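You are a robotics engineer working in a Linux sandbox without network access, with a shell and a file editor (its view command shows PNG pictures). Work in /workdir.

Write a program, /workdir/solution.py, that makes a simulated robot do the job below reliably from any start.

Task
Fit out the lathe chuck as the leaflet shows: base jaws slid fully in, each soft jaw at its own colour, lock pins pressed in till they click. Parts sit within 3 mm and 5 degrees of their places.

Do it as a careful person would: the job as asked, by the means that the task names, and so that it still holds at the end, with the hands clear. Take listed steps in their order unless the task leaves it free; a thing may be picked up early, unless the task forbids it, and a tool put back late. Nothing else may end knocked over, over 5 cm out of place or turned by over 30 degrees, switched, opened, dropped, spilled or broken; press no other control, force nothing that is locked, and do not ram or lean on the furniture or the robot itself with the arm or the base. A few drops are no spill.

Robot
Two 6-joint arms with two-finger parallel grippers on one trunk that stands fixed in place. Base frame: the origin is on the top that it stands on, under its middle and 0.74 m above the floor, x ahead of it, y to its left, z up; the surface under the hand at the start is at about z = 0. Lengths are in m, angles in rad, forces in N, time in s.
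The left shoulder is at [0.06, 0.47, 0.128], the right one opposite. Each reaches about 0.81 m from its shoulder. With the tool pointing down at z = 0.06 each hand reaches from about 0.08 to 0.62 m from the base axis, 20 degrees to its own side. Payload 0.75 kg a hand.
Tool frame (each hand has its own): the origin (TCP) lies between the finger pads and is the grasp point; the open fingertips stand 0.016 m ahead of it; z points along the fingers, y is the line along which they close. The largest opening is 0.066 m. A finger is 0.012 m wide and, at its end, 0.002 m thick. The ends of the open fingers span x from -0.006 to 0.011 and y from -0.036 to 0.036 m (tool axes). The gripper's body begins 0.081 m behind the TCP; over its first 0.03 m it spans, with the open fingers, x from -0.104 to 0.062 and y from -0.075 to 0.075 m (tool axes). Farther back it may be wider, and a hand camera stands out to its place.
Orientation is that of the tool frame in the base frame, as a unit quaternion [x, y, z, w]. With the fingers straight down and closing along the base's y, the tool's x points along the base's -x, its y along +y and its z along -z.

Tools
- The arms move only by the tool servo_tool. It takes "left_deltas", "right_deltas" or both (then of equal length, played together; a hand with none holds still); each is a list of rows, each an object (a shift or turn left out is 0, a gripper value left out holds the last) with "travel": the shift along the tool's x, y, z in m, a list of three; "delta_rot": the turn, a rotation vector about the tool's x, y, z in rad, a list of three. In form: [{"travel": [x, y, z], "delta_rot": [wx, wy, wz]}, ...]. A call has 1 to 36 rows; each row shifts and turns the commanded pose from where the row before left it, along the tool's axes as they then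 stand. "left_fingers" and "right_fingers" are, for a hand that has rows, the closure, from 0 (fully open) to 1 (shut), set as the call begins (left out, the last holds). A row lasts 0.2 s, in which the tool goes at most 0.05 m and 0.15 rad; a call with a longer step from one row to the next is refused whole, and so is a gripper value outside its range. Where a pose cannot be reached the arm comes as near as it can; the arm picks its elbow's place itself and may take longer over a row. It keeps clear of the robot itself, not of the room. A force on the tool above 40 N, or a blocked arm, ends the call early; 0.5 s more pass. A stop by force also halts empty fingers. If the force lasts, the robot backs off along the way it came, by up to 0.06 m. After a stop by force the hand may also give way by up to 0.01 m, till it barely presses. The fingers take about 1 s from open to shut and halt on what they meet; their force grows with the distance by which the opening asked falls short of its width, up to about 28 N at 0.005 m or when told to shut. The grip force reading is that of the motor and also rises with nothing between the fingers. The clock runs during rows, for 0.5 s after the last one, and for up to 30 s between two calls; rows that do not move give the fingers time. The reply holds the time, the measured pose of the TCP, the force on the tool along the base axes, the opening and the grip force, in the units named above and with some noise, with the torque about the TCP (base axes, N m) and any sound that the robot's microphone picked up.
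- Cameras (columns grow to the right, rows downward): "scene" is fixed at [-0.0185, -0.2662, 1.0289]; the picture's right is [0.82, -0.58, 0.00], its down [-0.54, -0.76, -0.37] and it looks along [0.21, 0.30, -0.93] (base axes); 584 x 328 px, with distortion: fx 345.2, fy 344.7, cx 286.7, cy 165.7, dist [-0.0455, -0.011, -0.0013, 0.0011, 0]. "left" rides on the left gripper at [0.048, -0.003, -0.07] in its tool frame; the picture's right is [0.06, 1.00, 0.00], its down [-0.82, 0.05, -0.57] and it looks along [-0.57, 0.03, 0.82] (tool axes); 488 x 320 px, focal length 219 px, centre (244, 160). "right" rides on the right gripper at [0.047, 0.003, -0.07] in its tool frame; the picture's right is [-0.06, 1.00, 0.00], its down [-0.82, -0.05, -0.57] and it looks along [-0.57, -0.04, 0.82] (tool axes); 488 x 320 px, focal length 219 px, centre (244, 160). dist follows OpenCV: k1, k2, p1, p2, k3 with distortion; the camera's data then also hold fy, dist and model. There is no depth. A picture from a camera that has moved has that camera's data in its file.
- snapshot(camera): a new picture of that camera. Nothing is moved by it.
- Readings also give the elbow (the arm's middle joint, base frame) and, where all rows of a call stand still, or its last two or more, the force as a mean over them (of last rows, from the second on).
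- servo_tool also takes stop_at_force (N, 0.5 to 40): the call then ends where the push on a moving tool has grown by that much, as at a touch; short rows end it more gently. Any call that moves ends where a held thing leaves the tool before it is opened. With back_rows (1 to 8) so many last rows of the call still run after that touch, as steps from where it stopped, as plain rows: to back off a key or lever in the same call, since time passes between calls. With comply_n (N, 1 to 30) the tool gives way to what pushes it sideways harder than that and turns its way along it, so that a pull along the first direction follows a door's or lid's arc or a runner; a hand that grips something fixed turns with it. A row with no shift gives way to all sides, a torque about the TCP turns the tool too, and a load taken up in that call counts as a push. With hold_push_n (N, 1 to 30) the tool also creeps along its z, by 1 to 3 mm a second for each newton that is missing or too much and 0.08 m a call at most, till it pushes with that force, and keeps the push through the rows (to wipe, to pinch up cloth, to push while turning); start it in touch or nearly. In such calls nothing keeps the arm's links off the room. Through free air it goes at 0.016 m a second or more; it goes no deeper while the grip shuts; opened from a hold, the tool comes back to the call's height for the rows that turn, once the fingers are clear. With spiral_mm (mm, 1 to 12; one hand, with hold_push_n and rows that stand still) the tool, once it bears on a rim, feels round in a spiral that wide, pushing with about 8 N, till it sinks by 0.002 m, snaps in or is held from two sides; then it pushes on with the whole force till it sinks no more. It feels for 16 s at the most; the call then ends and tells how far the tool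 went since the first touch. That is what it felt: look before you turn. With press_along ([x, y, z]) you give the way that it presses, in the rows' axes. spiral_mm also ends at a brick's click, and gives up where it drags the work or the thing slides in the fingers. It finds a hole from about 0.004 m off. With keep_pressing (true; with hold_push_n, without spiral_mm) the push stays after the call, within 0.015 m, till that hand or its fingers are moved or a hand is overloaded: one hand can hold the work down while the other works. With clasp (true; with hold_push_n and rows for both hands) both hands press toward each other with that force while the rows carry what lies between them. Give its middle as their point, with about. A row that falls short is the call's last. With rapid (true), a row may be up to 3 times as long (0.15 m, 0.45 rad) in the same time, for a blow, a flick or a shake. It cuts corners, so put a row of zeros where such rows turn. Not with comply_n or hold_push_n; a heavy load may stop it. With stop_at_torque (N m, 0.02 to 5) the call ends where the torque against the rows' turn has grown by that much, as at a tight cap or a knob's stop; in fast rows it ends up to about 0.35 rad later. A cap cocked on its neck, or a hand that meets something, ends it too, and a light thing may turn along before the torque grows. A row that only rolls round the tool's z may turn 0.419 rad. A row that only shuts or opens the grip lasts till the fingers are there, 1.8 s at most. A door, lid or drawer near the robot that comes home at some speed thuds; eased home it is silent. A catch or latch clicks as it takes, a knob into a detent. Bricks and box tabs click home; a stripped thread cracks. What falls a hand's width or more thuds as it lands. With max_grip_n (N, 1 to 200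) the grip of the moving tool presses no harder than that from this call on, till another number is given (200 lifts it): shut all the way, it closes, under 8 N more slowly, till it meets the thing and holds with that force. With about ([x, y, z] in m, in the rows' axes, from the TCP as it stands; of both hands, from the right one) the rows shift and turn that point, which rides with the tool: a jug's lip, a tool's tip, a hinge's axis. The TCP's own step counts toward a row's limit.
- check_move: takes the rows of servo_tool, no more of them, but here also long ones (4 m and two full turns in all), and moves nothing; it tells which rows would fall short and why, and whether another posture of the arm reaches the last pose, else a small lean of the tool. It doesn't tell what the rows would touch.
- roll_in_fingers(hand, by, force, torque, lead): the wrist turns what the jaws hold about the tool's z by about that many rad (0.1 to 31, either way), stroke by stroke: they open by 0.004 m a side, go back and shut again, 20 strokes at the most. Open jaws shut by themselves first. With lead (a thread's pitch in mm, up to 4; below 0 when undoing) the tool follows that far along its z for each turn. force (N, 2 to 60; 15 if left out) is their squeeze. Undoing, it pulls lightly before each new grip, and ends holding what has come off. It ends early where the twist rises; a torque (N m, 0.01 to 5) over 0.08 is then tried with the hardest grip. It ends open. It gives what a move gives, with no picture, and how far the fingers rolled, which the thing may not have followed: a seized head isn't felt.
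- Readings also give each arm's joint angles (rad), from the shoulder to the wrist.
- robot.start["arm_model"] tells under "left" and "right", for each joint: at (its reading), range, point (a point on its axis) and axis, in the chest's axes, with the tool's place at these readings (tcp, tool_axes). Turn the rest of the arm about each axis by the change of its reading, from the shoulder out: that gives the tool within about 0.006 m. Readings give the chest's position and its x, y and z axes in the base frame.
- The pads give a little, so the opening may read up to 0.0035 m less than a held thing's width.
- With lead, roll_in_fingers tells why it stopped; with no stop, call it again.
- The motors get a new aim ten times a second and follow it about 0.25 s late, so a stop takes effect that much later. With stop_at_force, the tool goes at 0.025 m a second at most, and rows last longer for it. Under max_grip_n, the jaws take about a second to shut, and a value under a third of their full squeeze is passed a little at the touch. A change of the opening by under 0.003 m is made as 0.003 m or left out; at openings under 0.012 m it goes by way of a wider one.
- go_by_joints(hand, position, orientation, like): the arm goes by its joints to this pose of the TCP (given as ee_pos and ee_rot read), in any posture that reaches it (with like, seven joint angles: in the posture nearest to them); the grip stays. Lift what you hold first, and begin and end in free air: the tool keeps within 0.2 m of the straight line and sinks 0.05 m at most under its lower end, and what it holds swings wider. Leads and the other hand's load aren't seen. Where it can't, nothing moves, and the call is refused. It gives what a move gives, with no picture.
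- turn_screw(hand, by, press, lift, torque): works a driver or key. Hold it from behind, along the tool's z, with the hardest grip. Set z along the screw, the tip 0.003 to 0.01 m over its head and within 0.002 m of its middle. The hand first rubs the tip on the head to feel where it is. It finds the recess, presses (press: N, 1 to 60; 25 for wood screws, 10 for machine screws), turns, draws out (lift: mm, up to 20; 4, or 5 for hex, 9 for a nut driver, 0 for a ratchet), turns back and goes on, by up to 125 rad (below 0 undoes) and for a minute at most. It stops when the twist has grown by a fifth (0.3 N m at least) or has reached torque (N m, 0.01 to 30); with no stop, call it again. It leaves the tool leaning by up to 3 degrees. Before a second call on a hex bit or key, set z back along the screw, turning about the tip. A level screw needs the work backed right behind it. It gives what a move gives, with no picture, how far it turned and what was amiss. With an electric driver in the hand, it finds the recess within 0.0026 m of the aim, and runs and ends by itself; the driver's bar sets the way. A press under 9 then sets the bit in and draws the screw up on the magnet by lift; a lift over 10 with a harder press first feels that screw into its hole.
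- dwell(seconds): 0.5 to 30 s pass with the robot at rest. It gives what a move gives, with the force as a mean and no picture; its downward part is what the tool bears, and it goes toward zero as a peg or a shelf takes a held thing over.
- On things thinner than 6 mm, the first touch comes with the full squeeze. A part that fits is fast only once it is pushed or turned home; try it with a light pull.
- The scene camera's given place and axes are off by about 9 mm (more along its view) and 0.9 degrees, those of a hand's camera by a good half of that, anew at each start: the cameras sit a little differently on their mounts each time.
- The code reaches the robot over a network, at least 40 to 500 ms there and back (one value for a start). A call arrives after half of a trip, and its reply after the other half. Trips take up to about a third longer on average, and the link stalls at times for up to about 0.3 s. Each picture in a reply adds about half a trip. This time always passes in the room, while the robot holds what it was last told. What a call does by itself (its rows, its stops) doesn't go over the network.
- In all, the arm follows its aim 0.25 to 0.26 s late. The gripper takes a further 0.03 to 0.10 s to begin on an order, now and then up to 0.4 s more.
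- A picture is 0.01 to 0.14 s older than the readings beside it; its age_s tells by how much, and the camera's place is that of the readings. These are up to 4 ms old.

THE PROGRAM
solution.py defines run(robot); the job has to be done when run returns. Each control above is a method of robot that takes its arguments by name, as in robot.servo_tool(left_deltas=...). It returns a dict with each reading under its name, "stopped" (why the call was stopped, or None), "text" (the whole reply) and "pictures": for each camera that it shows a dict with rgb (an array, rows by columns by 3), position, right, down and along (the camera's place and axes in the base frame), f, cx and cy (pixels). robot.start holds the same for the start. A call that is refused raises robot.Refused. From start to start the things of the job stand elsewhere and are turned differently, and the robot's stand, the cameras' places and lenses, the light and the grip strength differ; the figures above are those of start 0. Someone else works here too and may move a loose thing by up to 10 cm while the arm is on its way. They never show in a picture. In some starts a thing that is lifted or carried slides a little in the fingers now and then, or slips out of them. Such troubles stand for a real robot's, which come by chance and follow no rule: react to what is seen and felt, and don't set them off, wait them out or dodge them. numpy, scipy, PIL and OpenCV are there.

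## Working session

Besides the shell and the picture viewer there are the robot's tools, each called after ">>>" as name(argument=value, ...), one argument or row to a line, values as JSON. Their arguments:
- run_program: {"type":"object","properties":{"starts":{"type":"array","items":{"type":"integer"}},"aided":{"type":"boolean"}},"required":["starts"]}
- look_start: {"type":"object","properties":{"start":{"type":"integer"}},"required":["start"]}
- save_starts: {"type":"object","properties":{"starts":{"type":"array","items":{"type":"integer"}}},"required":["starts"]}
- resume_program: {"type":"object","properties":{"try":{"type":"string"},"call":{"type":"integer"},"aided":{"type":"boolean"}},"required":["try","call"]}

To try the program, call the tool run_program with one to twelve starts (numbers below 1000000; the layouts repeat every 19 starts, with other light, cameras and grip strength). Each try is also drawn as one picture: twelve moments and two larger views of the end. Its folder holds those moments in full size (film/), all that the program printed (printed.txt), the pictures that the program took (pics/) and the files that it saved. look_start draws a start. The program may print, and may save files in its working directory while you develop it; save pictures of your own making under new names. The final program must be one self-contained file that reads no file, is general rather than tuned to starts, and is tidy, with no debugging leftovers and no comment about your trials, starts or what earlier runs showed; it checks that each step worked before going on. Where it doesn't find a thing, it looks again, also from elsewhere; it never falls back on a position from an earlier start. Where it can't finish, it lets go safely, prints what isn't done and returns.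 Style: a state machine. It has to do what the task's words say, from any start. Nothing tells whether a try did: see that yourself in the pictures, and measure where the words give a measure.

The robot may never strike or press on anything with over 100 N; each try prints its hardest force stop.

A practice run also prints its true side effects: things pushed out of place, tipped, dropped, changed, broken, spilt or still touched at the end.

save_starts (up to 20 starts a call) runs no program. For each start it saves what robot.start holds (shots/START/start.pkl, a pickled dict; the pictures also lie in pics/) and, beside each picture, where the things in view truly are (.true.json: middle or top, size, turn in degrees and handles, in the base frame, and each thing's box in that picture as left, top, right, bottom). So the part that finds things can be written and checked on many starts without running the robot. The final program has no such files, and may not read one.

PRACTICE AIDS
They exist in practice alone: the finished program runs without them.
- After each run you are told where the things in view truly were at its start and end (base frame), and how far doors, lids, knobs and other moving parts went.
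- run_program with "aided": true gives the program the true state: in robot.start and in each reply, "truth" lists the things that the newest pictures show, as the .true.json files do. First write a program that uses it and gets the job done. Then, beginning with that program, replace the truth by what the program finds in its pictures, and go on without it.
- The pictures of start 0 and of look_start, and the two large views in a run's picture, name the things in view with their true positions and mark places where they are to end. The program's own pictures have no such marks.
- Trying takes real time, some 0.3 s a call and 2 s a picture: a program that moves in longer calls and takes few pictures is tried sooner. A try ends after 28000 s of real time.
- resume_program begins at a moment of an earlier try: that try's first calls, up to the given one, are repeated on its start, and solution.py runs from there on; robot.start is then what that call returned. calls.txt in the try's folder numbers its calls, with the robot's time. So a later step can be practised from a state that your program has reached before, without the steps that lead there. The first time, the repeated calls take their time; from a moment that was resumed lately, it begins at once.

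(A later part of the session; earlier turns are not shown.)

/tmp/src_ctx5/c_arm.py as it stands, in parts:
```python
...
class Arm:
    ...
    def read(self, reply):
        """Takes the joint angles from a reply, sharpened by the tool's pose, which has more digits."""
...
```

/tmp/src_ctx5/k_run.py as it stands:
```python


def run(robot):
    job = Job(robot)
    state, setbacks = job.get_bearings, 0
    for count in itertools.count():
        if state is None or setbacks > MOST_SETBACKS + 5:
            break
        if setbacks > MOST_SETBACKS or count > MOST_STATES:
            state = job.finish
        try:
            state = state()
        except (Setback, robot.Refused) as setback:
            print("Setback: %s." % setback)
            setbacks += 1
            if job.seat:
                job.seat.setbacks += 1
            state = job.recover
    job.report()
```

```bash
cd /workdir && cat src/j_job.py src/k_run.py
```

```text
# ---------------------------------------------------------------- the job, as a state machine

PATIENCE = 20
MOST_SECONDS = 4000
MOST_STATES = 800
FEELERS = np.array([(0, 0), (0, 0), (1.8, 0), (-1.8, 0), (0, 1.5), (0, -1.5), (3.5, 0), (-3.5, 0), (0, 3), (0, -3)]) * MM


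class Job(Workplace):
    """Each state is a method that does one thing, checks it, and returns the next state."""

    def __init__(self, robot):
        super().__init__(robot)
        self.steps = []
        self.arm, self.seat, self.part, self.move = self.arms[0], None, None, None
        self.drift = np.eye(4)
        self.inspected = False

    @property
    def seats(self):
        return [seat for step in self.steps for seat in step]

    @property
    def clock(self):
        return max(arm.reply["clock"] for arm in self.arms)

    # ---- finding things

    def get_bearings(self):
        left, right = self.arms
        self.find_own_fingers(right)
        self.park(right)
        self.find_own_fingers(left)
        self.first_sight(left)
        sightings = []
        for arm in self.arms:
            self.use(arm)
            self.sight_chuck(arm, sightings)
        self.steps = chuck_seats(self.chuck.pose, self.slots)
        return self.survey

    def survey(self):
        """Looks over the bench for the leaflet, which the arms must keep clear of, and for the parts."""
        views = []
        x, y, _ = BENCH.T
        for near, far in ((-0.01, 0.46), (0.42, 0.54)):
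            for arm in self.arms[::-1]:
                views += self.survey_views(arm, 1.0 * ((y * arm.side > -0.01) & (np.abs(y) < 0.46) & (x > near) & (x < far)))
            self.leaflet.pose = find_leaflet(views, self.chuck.pose)
            if self.leaflet.pose is not None:
                break
        for view in views:
            self.take_stock(view)
        return self.choose

    def search(self):
        """Looks for a part where it last was, then around there, and then on the chuck and all over the bench."""
        part = self.part
        part.searches += 1
        if part.fallen and part.searches == 1 and self.examine(part, part.last_place, 60 * MM):
            return self.choose
        if part.last_place is not None and part.searches < 3:
            weights = np.exp(-0.5 * np.sum((BENCH - part.last_place)[:, :2] ** 2, axis=1) / (0.09 * part.searches) ** 2)
            first = self.nearest_arm(part.last_place)
        else:
            weights, first = np.ones(len(BENCH)), self.arms[part.kind not in (STOP, BASE_JAW)]
        thorough = part.kind is not STAND and (part.fallen or part.searches > 1)
        for arm in sorted(self.arms, key=lambda arm: arm is not first):
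            for view in self.survey_views(arm, weights * (BENCH[:, 1] * arm.side > -0.15), 0.28 if part.searches % 2 else 0.22, 1.5):
                self.take_stock(view)
                if part.pose is not None and not part.fallen or thorough and self.follow_leads(part, view):
                    return self.choose
        if thorough and (part.searches > 1 or norm((part.last_place - self.chuck.pose[:3, 3]) * LEVEL) < 0.2):
            self.examine(part, self.chuck.pose[:3, 3], 90 * MM)
        return self.choose

    def follow_leads(self, part, view):
        """Examines what looks like a part in a view, and tells whether it was there."""
        leads, part.pose = [] if part.pose is None else [part.middle], None
        for pixel in Finder(view, self.scenery()).seeds(part.kind):
            lead = view.ground(pixel, 10 * MM)
            if lead[0] > -40 * MM and all(norm(lead - other) > 30 * MM for other in part.false_leads + leads):
                leads.append(lead)
        for lead in leads:
            if self.examine(part, lead, 40 * MM):
                return True
            part.false_leads.append(lead)
        return False

    def examine(self, part, place, reach):
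        """Views a place from several sides for a part that may lie there any way up, and tells whether it does."""
        on_chuck = norm((place - self.chuck.pose[:3, 3]) * LEVEL) < 85 * MM
        aim = place * LEVEL + (15 * MM + on_chuck * CHUCK_HEIGHT) * UP
        self.arm, others = self.nearest_arm(aim), self.scenery()
        vacant = [seat for seat in self.seats if seat.kind is part.kind and not seat.part and (not seat.under or seat.under.part)
                  and norm((seat.pose[:3, 3] - aim) * LEVEL) < reach + 30 * MM]
        views = list(self.views_of(self.arm, aim, 3, (0.17 + reach / 2, 0.2 + reach / 2)))
        frame = locate(views, part.kind, aim, reach, others, [seat.pose for seat in vacant]) if views else None
        if frame is None:
            return False
        aim = Thing(part.name, part.shape, frame).middle
        views += self.views_of(self.arm, aim, 3)
        frame = locate(views, part.kind, aim, 15 * MM, others, [frame])
        if frame is None:
            return False
        part.lay(frame)
        for seat in vacant:
            if seat.takes_in(frame):
                seat.fill(part)
                seat.note(frame)
        return True

    def look_again(self):
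        """Brings the pose of the part in hand's reach up to date, as the arm's camera sees it from where it is."""
        part, view = self.part, self.look(self.arm)
        place, part.sharpness = part.middle, 0.0
        if part.fallen or part not in self.take_stock(view) and part.pose is not None:
            part.pose = find_again(view, part, self.scenery(part))
        if part.pose is None:
            part.lose(place, fallen=part.misses > 0)
            part.misses += 1
            raise Setback("the %s is not where it was" % part.name)

    # ---- deciding

    def choose(self):
        step = next((step for step in self.steps if not all(seat.done for seat in step)), None)
        if step is None:
            return self.finish if self.inspected else self.inspect
        seats = [seat for seat in step if not seat.done and seat.setbacks < PATIENCE]
        if not seats:
            return self.finish
        self.inspected, self.move, self.seat = False, None, seats[0]
        kinds = [seat.kind for seat in seats]
        for self.part in sorted(self.parts, key=lambda part: part.searches):
            if self.part.pose is not None:
                self.part.searches = 0
            elif self.part.searches < (5 if self.part.kind in kinds else 1):
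                return self.search
        for self.seat in seats:
            if self.seat.part:
                self.part = self.seat.part
                return self.check if not self.seat.checked else self.press if self.seat.kind is PIN else self.push_home
        loose = [part for part in self.parts if part.kind in kinds and not part.seat and part.pose is not None]
        relay = functools.lru_cache(maxsize=None)(lambda part: Relay(self.arms, part, self.obstacles(part)))
        for parts in ([part for part in loose if part.fallen], loose):
            plans = [(seat, self.best_move(seat, parts, relay)) for seat in seats]
            plans = [(seat, move) for seat, move in plans if move]
            if plans:
                self.seat, self.move = max(plans, key=lambda plan: plan[1].cost)
                self.arm, self.part = self.move.take.arm, self.move.part
                return self.approach
        if not loose:
            return self.finish
        self.part = min(loose, key=lambda part: part.nudges)
        self.seat = next(seat for seat in seats if seat.kind is self.part.kind)
        return self.nudge if self.part.examined else self.look_closely

    def best_move(self, seat, parts, relay):
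        """How best to get one of the parts to a seat, or nearer to it; None if none of them can be taken."""
        parts = [part for part in parts if part.kind is seat.kind]
        moves = [direct_move(self.arms, part, seat, self.obstacles(part)) for part in parts if not part.fallen]
        if min([move.cost for move in moves] + [np.inf]) > AWKWARD:
            moves += [relay(part).move_for(seat) for part in parts]
        return min((move for move in moves if move.cost < np.inf), key=lambda move: move.cost, default=None)

    # ---- freeing a part that cannot be taken

    def look_closely(self):
        """Makes sure of a part and of what lies around it, and allows the gripper its own width behind it."""
        part, place = self.part, self.part.middle
        self.arm, part.sharpness, part.examined = self.nearest_arm(place), 0.0, True
        self.far_bench.pose[0, 3] = max(self.far_bench.pose[0, 3], place[0] + 90 * MM)
        for view in self.views_of(self.arm, place, 2):
            self.take_stock(view)
        return self.choose

    def nudge(self):
        part = self.part
        part.nudges += 1
        self.seat.setbacks += 1
        self.arm, tool, stroke = best_nudge(self.arms, part, self.obstacles(part))
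        arm, place = self.arm, part.middle
        self.use(arm)
        self.travel(arm, inverse(arm.hand, shifted(tool, 70 * MM * UP)), FULL_OPENING)
        if Finder(self.look(arm), self.scenery(part)).agreement(part.kind, part.pose)[1] > 0.8:
            self.look_again()
        if norm(part.middle - place) > 12 * MM:
            return self.choose
        tool = shifted(tool, (part.middle - place) * LEVEL)
        arm.set_opening(0)
        arm.line(shifted(tool, 20 * MM * UP), 8 * MM, stop_at_force=15)
        arm.settle(shifted(tool, 20 * MM * UP), 1.0 * MM)
        if arm.line(tool, 4 * MM, stop_at_force=12):
            arm.line(shifted(tool, stroke), 3 * MM, free=False, stop_at_force=15)
        arm.line(shifted(arm.tool, 70 * MM * UP - 3 * MM * unit(stroke)), 8 * MM)
        part.lose(part.middle + 15 * MM * unit(stroke), fallen=True)
        return self.choose

    # ---- taking a part

    def approach(self):
        _, part, take, _ = self.move
        self.arm.failures.append(take.start @ inv(take.hold.pose))
        self.stand_off(take)
        self.look_again()
        start = min(part.kind.spins(part.pose), key=lambda start: norm(pose_step(inv(take.start) @ start)[3:]))
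        self.move = self.move._replace(take=best_take(self.arm, part.kind, take.hold, start, self.obstacles(part)))
        if self.move.take.cost == np.inf or norm(pose_step(inv(take.start) @ start) / spreads(15, 15)) > 1:
            return self.choose
        self.arm.failures.pop()
        return self.grasp

    def stand_off(self, take):
        self.use(take.arm)
        self.travel(take.arm, inverse(take.arm.hand, backed(take.start @ inv(take.hold.pose), STANDOFF)), FULL_OPENING)

    def close_on(self, take):
        arm, tool = take.arm, take.start @ inv(take.hold.pose)
        arm.failures.append(tool)
        arm.line(backed(tool, 0.6 * STANDOFF), opening=take.opening)
        arm.settle(backed(tool, 0.6 * STANDOFF), 1.2 * MM)
        if arm.line(tool, 5 * MM, stop_at_force=20):
            arm.settle(tool, 0.9 * MM)
        if norm(arm.tool[:3, 3] - tool[:3, 3]) > 4 * MM:
            raise Setback("the fingers met something on their way down")
        arm.set_opening(0)
        if abs(arm.opening - take.hold.width) > 4 * MM:
            raise Setback("the fingers did not close on the part")
        arm.hold = centred(inv(arm.tool) @ take.start, take.hold.pose)
        arm.failures.pop()

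    def grasp(self):
        _, part, take, _ = self.move
        part.misses += 1
        self.close_on(take)
        self.arm.load, part.pose, part.misses = part, None, 0
        self.arm.line(shifted(self.arm.tool, LIFT * UP), 9 * MM)
        return self.bring

    # ---- placing it

    def tool_for(self, shift):
        """The tool's pose that has the held part that far from its goal."""
        return self.drift @ shifted(self.move.put.goal, shift) @ inv(self.arm.hold)

    @property
    def holding(self):
        return self.arm.load is not None and self.arm.opening > self.move.take.hold.width - 5 * MM

    def check_load(self):
        if not self.holding:
            raise Setback("the %s has slipped out" % self.part.name)

    @property
    def swung(self):
        return norm(pose_step(self.arm.hold @ inv(self.move.take.hold.pose))[3:]) > 10 * DEG

    def sight_load(self):
        """Sees how the part lies in the fingers and where its seat is, and tells whether the part was made out."""
        arm, seat = self.arm, self.move.put.seat
        self.check_load()
        view = self.look(arm)
        hold = find_held(view, self.part.kind, arm.hold)
        if hold is None:
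            return False
        arm.hold = hold
        if seat is self.seat:
            held = Thing(self.part.name, self.part.shape, view.tool @ hold)
            self.drift = self.chuck_drift(view, held)
            if seat.under:
                self.judge(view, seat.under, self.drift, held)
        return True

    def bring(self):
        arm, seat = self.arm, self.move.put.seat
        self.drift = np.eye(4)
        joints = inverse(arm.hand, self.tool_for(seat.way_in[0]))
        if joints is None:
            raise Setback("%s is out of reach" % seat.name)
        self.travel(arm, joints)
        seen = self.sight_load()
        if seen and not self.swung and seat is self.seat:
            arm.line(self.tool_for(seat.way_in[1] + seat.play()), 8 * MM)
            seen = self.sight_load()
        if self.swung:
            return self.adapt
        if seat is not self.seat:
            return self.set_down
        self.seat.setbacks += not seen
        return self.insert if seen else self.lay_aside

    def adapt(self):
        """Plans anew how to put down a part that has swung in the fingers."""
        _, part, take, put = self.move
        self.seat.setbacks += 1
        take = take._replace(hold=Hold(self.arm.hold, take.hold.width))
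        self.move = self.move._replace(take=take, put=best_put(self.arm, take.hold, put.seat, self.obstacles()))
        return self.bring if self.move.put.cost < AWKWARD else self.lay_aside

    def lay_aside(self):
        put = aside_put(self.arm, self.part.kind, self.move.take.hold, self.obstacles())
        if put.cost == np.inf:
            return self.finish
        self.move = self.move._replace(put=put)
        return self.bring

    def insert(self):
        """Takes the part in by stages. Where it is held up, it is drawn back; the next try aims a little aside."""
        arm, (_, seat, goal) = self.arm, self.move.put
        sliding = seat.kind is BASE_JAW
        outward = seat.pose[:3, 0] if sliding else UP
        first, second = FEELERS[seat.blocks % len(FEELERS)]
        aside = seat.play() + second * goal[:3, 1] / (1 + sliding) + first * (UP / 2 if sliding else goal[:3, 0])
        before = self.tool_for(seat.way_in[1] + aside)
        arm.settle(before, 0.6 * MM)
        if norm(np.cross((arm.tool - before)[:3, 3], outward)) > 5 * MM:
            arm.failures.append(self.tool_for(seat.way_in[-1]))
            raise Setback("the arm does not get to %s" % seat.name)
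        for index in range(2, len(seat.way_in)):
            if not self.advance(index, aside):
                seat.blocks += 1
                arm.failures.append(self.tool_for(seat.way_in[-1]))
                arm.line(shifted(arm.tool, ((before - arm.tool)[:3, 3] @ outward + 3 * MM) * outward), 5 * MM, free=False)
                raise Setback("%s is blocked" % seat.name)
        return self.release

    def advance(self, index, aside):
        """Goes one stage of the way in, gently and then more firmly, and tells whether the part got there."""
        seat = self.seat
        shift, last = seat.way_in[index], index == len(seat.way_in) - 1
        target, back = self.tool_for(shift + (seat.play() if last else aside)), unit(seat.way_in[index - 1] - shift)
        if seat.kind is PIN:
            forces, leeway = [0, 2], 7 if last else 3
        else:
            forces, leeway = ([4 if seat.kind is BASE_JAW else 2, 6], 1.5) if last else ([0, 3], 3)
        for force in forces:
            self.arm.push(target, -force * back, 3 * MM, stop_at_force=20)
            self.check_load()
            miss = (self.arm.tool - target)[:3, 3]
            if seat.kind is BASE_JAW and index > 3 and miss[2] > 3.8 * MM:
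                return False
            if miss @ back < leeway * MM:
                break
        return miss @ back < max(leeway, 4.4 if seat.kind is BASE_JAW else 3) * MM

    def let_go(self):
        arm = self.arm
        arm.set_opening(min(arm.opening + RELEASE + 2 * MM, FULL_OPENING))
        arm.load = None
        arm.line(backed(arm.tool, 0.55 * STANDOFF), 6 * MM)
        arm.line(backed(arm.tool, 0.45 * STANDOFF), opening=FULL_OPENING)

    def release(self):
        self.part.pose = inv(self.drift) @ self.arm.tool @ self.arm.hold
        self.seat.fill(self.part)
        self.let_go()
        return self.check

    def set_down(self):
        """Lowers the part until the bench bears it, and lets go."""
        arm, part, spot = self.arm, self.part, self.move.put.seat
        arm.line(self.tool_for(spot.way_in[1]), 8 * MM)
        arm.settle(self.tool_for(spot.way_in[1]), 1.5 * MM)
        arm.push(self.tool_for(-1.5 * MM * UP), -2 * UP, 3 * MM, stop_at_force=15)
        self.check_load()
        usual = part.kind.alike(part.kind.laid_down(spot.pose), spot.pose, 3 * MM, 5 * DEG)
        part.relays += 1
        if part.relays > 3:
            self.seat.setbacks += 1
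            arm.failures.append(arm.tool)
        part.pose, part.sharpness, part.examined, part.fallen = spot.pose, 0.0, False, False
        self.let_go()
        if not usual or part not in self.take_stock(self.look(arm)):
            part.lose(spot.pose[:3, 3], fallen=True)
        return self.choose

    def press(self):
        """Presses a pin with the shut fingertips till it clicks. One that stays flush but silent thrice was home before."""
        seat = self.seat
        found = best_press(self.arms, seat.pose[:3, 3] + seat.play() + PIN_HEAD * UP, self.obstacles(seat.part))
        if found is None:
            raise Setback("%s cannot be reached" % seat.name)
        self.arm, tool = arm, _ = found
        self.use(arm)
        self.travel(arm, inverse(arm.hand, shifted(tool, 55 * MM * UP)), 0)
        above = shifted(tool, (max(seat.part.pose[2, 3] - seat.pose[2, 3], 14 * MM) + 6 * MM) * UP)
        arm.line(above, 8 * MM)
        arm.settle(above, 0.7 * MM)
        clicks, seat.checked = arm.clicks, False
        for force in (2, 7, 12, 18, 24):
            arm.push(tool, -force * (UP + 0.1 * seat.pose[:3, 0]), 3 * MM)
            proud, heard = arm.tool[2, 3] - tool[2, 3], arm.clicks > clicks
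            if heard and force >= 12 or proud < -4 * MM:
                break
        seat.silent_presses += not heard and abs(proud) < 2.5 * MM
        seat.clicked = heard and abs(proud) < 4 * MM or seat.silent_presses >= 3
        arm.line(shifted(tool, 25 * MM * UP), 6 * MM)
        arm.line(shifted(tool, 55 * MM * UP), opening=FULL_OPENING)
        if not seat.clicked:
            arm.failures.append(tool)
            raise Setback("%s has not clicked" % seat.name)
        return self.check

    def push_home(self):
        """Takes hold of a jaw that stands out of its slot, and slides it all the way in."""
        seat, part = self.seat, self.part
        found = takes(self.arms, part, part.kind.holds, self.obstacles(part))
        if not found:
            raise Setback("%s cannot be reached" % seat.name)
        self.arm, seat.checked = found[0].arm, False
        self.stand_off(found[0])
        self.close_on(found[0])
        self.arm.push(seat.pose @ inv(self.arm.hold), -(4 + seat.setbacks) * seat.pose[:3, 0], 3 * MM, stop_at_force=25)
        self.let_go()
        return self.check

    # ---- checking

    def judge(self, view, seat, drift, *held):
        """Notes how a seat's part sits, if the view shows it."""
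        part = seat.part
        others = [Thing(thing.name, thing.shape, drift @ thing.pose) for thing in [self.chuck] + self.parts
                  if thing is self.chuck or thing.seat and thing is not part] + list(held)
        start = shifted(seat.pose, seat.play()) if seat.kind is PIN else seat.pose
        frame, sure = find_seated(view, seat.kind, drift @ start, others)
        if sure > 0.45:
            seat.note(inv(drift) @ frame)
        return sure > 0.45

    def check(self):
        seat = self.seat
        for view in itertools.chain([self.look(self.arm)], self.views_of(self.arm, seat.part.middle, 3)):
            if self.judge(view, seat, self.chuck_drift(view)):
                seat.setbacks += not seat.done and seat.kind is not PIN
                return self.choose
        seat.part.lose(seat.pose[:3, 3], fallen=True)
        raise Setback("%s is not in its place" % seat.name)

    def inspect(self):
        """Looks over the finished chuck once more. A jaw that has crept outward under its pin gets one more push."""
        unseen = self.steps[0] + self.steps[2] + self.steps[3]
        for view in self.views_of(self.arm, self.chuck.pose[:3, 3] + 30 * MM * UP, 4):
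            drift = self.chuck_drift(view)
            unseen = [seat for seat in unseen if not self.judge(view, seat, drift)]
            if not unseen:
                break
        for seat in unseen:
            seat.checked, seat.done, seat.setbacks = False, False, seat.setbacks + 4
        for seat in self.steps[2]:
            if seat.stand_out > SNUG and not seat.snugged:
                seat.done, seat.snugged = False, True
        self.inspected = True
        return self.choose

    # ---- setbacks and the end

    def recover(self):
        """Tries again with a part that is still held, or takes it anew; else gets the hand clear and has a fresh look."""
        arm, part = self.arm, self.part
        if self.holding:
            if self.seat.setbacks > PATIENCE + 3:
                return self.finish
            return self.bring if self.seat.setbacks % 4 and self.seat.setbacks < PATIENCE else self.lay_aside
        if arm.load:
            arm.load = None
            part.lose((arm.tool @ arm.hold)[:3, 3], fallen=True)
            arm.line(backed(arm.tool, 0.4 * STANDOFF), 6 * MM)
            arm.line(backed(arm.tool, 0.4 * STANDOFF), opening=FULL_OPENING)
        elif clearance(arm.hand, arm.joints, FULL_OPENING, self.obstacles()) < 5 * MM or arm.tool[2, 3] < 50 * MM:
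            self.let_go()
        if part and part.misses > 1 and not part.seat and part.pose is not None:
            part.lose(part.middle, fallen=True)
        return self.choose if self.steps else self.get_bearings

    def finish(self):
        if self.holding:
            self.arm.line(shifted(self.arm.tool, -self.arm.tool[2, 3] * UP), 4 * MM, free=False, stop_at_force=10)
            self.let_go()
        for arm in self.arms:
            self.park(arm)
        return None

    def report(self):
        missing = [seat.name for seat in self.seats if not seat.done] if self.steps else ["everything"]
        print("Not done: %s." % ", ".join(missing) if missing else "The chuck is fitted out.")


def centred(seen, planned):
    """The hold that results when the fingers close on a part: squared up and centred between them."""
    step = pose_step(seen @ inv(planned))
    return step_pose(step * [1, 0, 1, 0, 1, 0]) @ planned


def run(robot):
    job = Job(robot)
    state, last_tries = job.get_bearings, 5
    for count in itertools.count():
        if state is None or not last_tries:
            break
        if job.clock > MOST_SECONDS or count > MOST_STATES:
            state, last_tries = job.finish, last_tries - 1
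        try:
            state = state()
        except (Setback, robot.Refused) as setback:
            print("Setback: %s." % setback)
            if job.seat:
                job.seat.setbacks += 1
            state = job.recover
    job.report()
```

```bash
cd /workdir && cat src/*.py > /tmp/final.py && awk 'length>122 {print FILENAME": "FNR": "length}' src/*.py; python3 - <<'E'
import ast,re,collections
s=open('/tmp/final.py').read()
t=ast.parse(s)
names=collections.Counter(re.findall(r'[A-Za-z_][A-Za-z_0-9]*',s))
print([n for n,c in names.items() if c==1 and any(isinstance(x,(ast.FunctionDef,ast.ClassDef)) and x.name==n or isinstance(x,ast.Name) and isinstance(x.ctx,ast.Store) and x.id==n or isinstance(x,ast.Attribute) and isinstance(x.ctx,ast.Store) and x.attr==n for x in ast.walk(t))])
# attributes stored but never loaded
st={x.attr for x in ast.walk(t) if isinstance(x,ast.Attribute) and isinstance(x.ctx,ast.Store)}
ld={x.attr for x in ast.walk(t) if isinstance(x,ast.Attribute) and isinstance(x.ctx,ast.Load)}
print(st-ld)
for f in ast.walk(t):
    if isinstance(f,ast.FunctionDef):
        stv={x.id for x in ast.walk(f) if isinstance(x,ast.Name) and isinstance(x.ctx,ast.Store)}|{a.arg for a in f.args.args}
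        ldv={x.id for x in ast.walk(f) if isinstance(x,ast.Name) and isinstance(x.ctx,ast.Load)}
        d=stv-ldv-{'_','self'}
        if d: print(f.name,d)
E
cat dev/log.py; cat dev/mk.sh; ls; ls runs 2>/dev/null | tail
```

```text
src/c_arm.py: 192: 126
src/f_part.py: 9: 124
src/g_find.py: 32: 129
src/g_find.py: 114: 136
src/g_find.py: 172: 129
src/g_find.py: 322: 129
src/g_find.py: 357: 124
src/h_plan.py: 152: 126
src/h_plan.py: 250: 126
src/h_plan.py: 251: 124
src/i_place.py: 87: 124
src/j_job.py: 50: 125
src/j_job.py: 71: 133
src/j_job.py: 97: 129
src/j_job.py: 381: 124
['wrap', 'run']
set()
__init__ {'column'}
adapt {'part'}


import pickle, time, sys
np.set_printoptions(precision=1, suppress=True, linewidth=190)
LIMIT=6; LOG=[]; TAG=['']; CALLS=[0]; VERB=[1]
class Counting:
    def __init__(s,r): s.r=r; s.start=r.start; s.Refused=r.Refused
    def __getattr__(s,n):
        f=getattr(s.r,n)
        def g(**k):
            rep=f(**k); CALLS[0]+=1
            extra=[l for l in rep['text'].split('\n') if l and not l.startswith(('left_','right_','chest','clock','left joints','right joints'))] if n!='snapshot' else []
            extra=[l for l in extra if not l.startswith('stops so far')]
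            if extra: print('      #',CALLS[0],' '.join(extra)[:260])
            if n!='snapshot': pickle.dump((CALLS[0],k,{a:b for a,b in rep.items() if a not in('pictures','truth')},{a.hand:(a.aim.copy(),a.offsets.copy()) for a in JOB[0].arms}),open('moves.pkl','ab'))
            return rep
        return g
def look(self,arm):
    rep=self.robot.snapshot(camera=arm.hand); pic=rep['pictures'][arm.hand]
    e=dict(i=len(LOG),tag=TAG[0],hand=arm.hand,pic=pic,reading=arm.reading.copy(),opening=arm.opening,offsets=arm.offsets.copy(),mount=arm.mount.copy(),truth=rep.get('truth'),clock=arm.reply['clock'],
           load=arm.load and arm.load.name,hold=None if arm.hold is None else arm.hold.copy(),chuck=self.chuck.pose,slots=self.slots,parts=[(p.name,None if p.pose is None else p.pose.copy(),p.seat and p.seat.name) for p in self.parts],leaflet=self.leaflet.pose,call=CALLS[0],
           seat=self.seat and self.seat.name,part=self.part and self.parts.index(self.part))
    LOG.append(e); pickle.dump(e,open('views.pkl','ab'))
    v=View(arm,pic); v.i=e['i']; return v
Workplace.look=look
ARMKEYS=('offsets','mount','finger_mount','aim','doubt')
def dump(J):
    d=dict(arms=[{k:copy.deepcopy(getattr(a,k)) for k in ARMKEYS} for a in J.arms],chuck=J.chuck.pose,slots=J.slots,leaflet=J.leaflet.pose,
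           parts=[(p.pose,p.sharpness,p.seat and p.seat.name) for p in J.parts],places=[p.last_place for p in J.parts],fallen=[p.fallen for p in J.parts],done=[(s.done,s.clicked) for st in J.steps for s in st],last=[{k:v for k,v in a.reply.items() if k!='pictures'} for a in J.arms])
    pickle.dump(d,open(f'state{CALLS[0]}.pkl','wb'))
def restore(J,d):
    for a,v in zip(J.arms,d['arms']): a.__dict__.update(v)
    J.chuck.pose,J.slots,J.leaflet.pose=d['chuck'],d['slots'],d['leaflet']; J.steps=chuck_seats(J.chuck.pose,J.slots); seats=[s for st in J.steps for s in st]
    for s,dn in zip(seats,d['done']): s.done,s.clicked=dn if type(dn)==tuple else (dn,False); s.checked=s.done
    for p,pl in zip(J.parts,d.get('places',[])): p.last_place=pl
    for p,f in zip(J.parts,d.get('fallen',[])): p.fallen=f
    for p,(T,sh,sn) in zip(J.parts,d['parts']):
        p.pose,p.sharpness=T,sh
        if sn: p.seat=[s for s in seats if s.name==sn][0]; p.seat.part=p
S1=spreads(1,1)
def pitch_of(T): return np.degrees(np.arctan2(T[2,0],-T[2,2]))
_sl=Job.sight_load
def sight_load(self):
    h=self.arm.hold; r=_sl(self); g=self.move.put.goal
    print('    sight',len(LOG)-1,r,'hold',pose_step(inv(h)@self.arm.hold)/S1,'drift',(pose_step(inv(g)@self.drift@g)/S1)[:3]); return r
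Job.sight_load=sight_load
_judge=Job.judge
def judge(self,view,seat,drift,*h):
    r=_judge(self,view,seat,drift,*h); print('    judge',len(LOG)-1,seat.name,r,carry(inv(seat.pose),seat.part.pose[:3,3])/MM if r else '',seat.done); return r
Job.judge=judge
_follow=Arm.follow; JOB=[None]
def follow(self,path,opening=None,free=True,**k):
    T0=self.tool; r=_follow(self,path,opening,free,**k); J=JOB[0]
    m=(self.tool[:3,3]-forward(self.hand,path[-1])[:3,3])/MM
    if free and r and norm(m)>9: print('    BIG MISS',CALLS[0],m,'q',np.degrees(path[-1]),'err',np.degrees(self.joints-path[-1]))
    if not free:
        want=forward(self.hand,path[-1]); seat=J.move.put.seat if J.move else J.seat
        at=carry(inv(J.drift@seat.pose),(self.tool@self.hold)[:3,3] if TAG[0]!='press' else carry(self.tool,[0.0035,0,0.016])-[0,0,PIN_HEAD])
        print('    push',CALLS[0],'from',carry(inv(J.drift@seat.pose),(T0@self.hold)[:3,3])/MM if TAG[0]=='insert' else '','at',at/MM,'miss',(self.tool[:3,3]-want[:3,3])/MM,'F',np.array(self.reply[self.hand+'_ft_force']),'w %.1f'%(self.opening/MM))
    return r
Arm.follow=follow
_locate=locate
def locate(views,kind,place,reach,others,expected):
    t0=time.process_time(); r=_locate(views,kind,place,reach,others,expected)
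    pickle.dump(dict(views=[v.i for v in views],kind=kind.name,place=place,reach=reach,others=[(o.name,o.pose) for o in others],expected=expected,result=r),open('locates.pkl','ab'))
    print('    locate',kind.name,[v.i for v in views],place/MM,reach/MM,'->',None if r is None else (r[:3,3]/MM,'up',r[2,:3]),'cpu %.1f'%(time.process_time()-t0)); return r
TORTURE=[0,0,0]; _travel=Workplace.travel; RNG=[None]
def travel(self,arm,joints,opening=None):
    seat=self.seat
    if arm.load and TORTURE[0] and self.move.put.seat is seat and not hasattr(seat,'tortured'):
        seat.tortured=True
        if RNG[0].random()<TORTURE[0]:
            load=carry(arm.hold,np.vstack([arm.load.corners,arm.load.shape.points[::6]])); path=find_path(arm.hand,arm.joints,joints,arm.opening,self.obstacles(arm.load),load)
            if path:
                k=max(1,int(len(path)*RNG[0].uniform(*TORTURE[1:]))); arm.follow(path[:k]); print('    TORTURE at',(arm.tool@arm.hold)[:3,3]/MM)
                rest=path[k:k+4] or path[-1:]
                try: arm.follow(rest,min(arm.opening+0.02,0.066))
                except Setback: pass
                arm.set_opening(0); raise Setback('torture')
    return _travel(self,arm,joints,opening)
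Workplace.travel=travel
def drive(robot,resume=None,torture=(0,0,0),limit=1700):
    TORTURE[:]=torture; RNG[0]=np.random.default_rng(int(abs(robot.start['left_ee_pos'][0]*1e5+robot.start['right_ee_pos'][1]*3e5)))
    if resume:
        robot.start['pictures']={h:dict(position=[0,0,0],right=[1,0,0],down=[0,1,0],along=[0,0,1]) for h in SHOULDER}
        d=pickle.load(open(resume,'rb')); CALLS[0]=int(resume.split('state')[-1][:-4])
        robot.start.update({k:v for k,v in max(d['last'],key=lambda r:r['clock']).items() if k not in robot.start})
    J=JOB[0]=Job(Counting(robot)); state=J.get_bearings; notes=[]; out=sys.stdout; sys.stdout=open('log.txt','w',buffering=1)
    if resume: restore(J,d); state=J.choose
    try:
      while state:
        TAG[0]=state.__name__; t0=time.process_time(); now=lambda:f"{CALLS[0]} v{len(LOG)} t={max(a.reply['clock'] for a in J.arms):.0f}"
        if TAG[0]=='choose': dump(J)
        if TAG[0] in ('search','press','push_home','inspect','recover','finish','nudge','look_closely','adapt','lay_aside'): print(now(),TAG[0],J.seat and J.seat.name,'|',J.part and J.part.name)
        if TAG[0] in ('search','push_home','nudge','adapt','lay_aside'): notes.append(TAG[0])
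        try: nxt=state()
        except (Setback,robot.Refused) as e:
            print(now(),'SETBACK in',TAG[0],str(e)[:110]); notes.append(f'[{CALLS[0]} {TAG[0]}: {e}]'.replace('the ','').replace('arm was stopped: stopped in ','').replace('held thing left tool','DROP').split('; commanded')[0][:70]); nxt=J.recover
            if J.seat: J.seat.setbacks+=1
        if TAG[0]=='choose' and nxt and nxt.__name__=='approach':
            m=J.move; print(f"{now()} {J.seat.name}{'' if m.put.seat is J.seat else ' RELAY'}: {m.take.arm.hand} cost {m.cost:.1f} {m.take.cost:.1f}+{m.put.cost:.1f} pitch {-pitch_of(m.take.start@inv(m.take.hold.pose)):.0f}>{-pitch_of(m.put.goal@inv(m.take.hold.pose)):.0f} cpu {time.process_time()-t0:.1f}")
            if m.put.seat is not J.seat: notes.append('relay')
        if TAG[0]=='grasp': a=J.arm; print('    grasp w %.1f'%(a.opening/MM),pose_step(a.hold@inv(J.move.take.hold.pose))/S1)
        state=nxt
        if J.clock>limit or len(notes)>60: notes.append('LIMIT'); break
    finally:
        sys.stdout=out; print(''.join('+' if s.done else '-' for st in J.steps for s in st),*notes[:24])
#!/bin/bash
# dev build: mk.sh [state|-] [extra drive args]
cd /workdir
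R=None; if [ -n "$1" ] && [ "$1" != - ]; then R="'/workdir/runs/$1.pkl'"; fi
( cat src/*.py dev/log.py; echo; echo "def run(robot):"; echo "    drive(robot,$R,$2)" ) > solution.py
python3 -m py_compile solution.py
__pycache__
dev
pics
runs
shots
solution.py
src
start0
view
023_start49
023_start50
023_start51
023_start52
023_start53
023_start54
023_start55
023_start56
023_start57
023_start58
```

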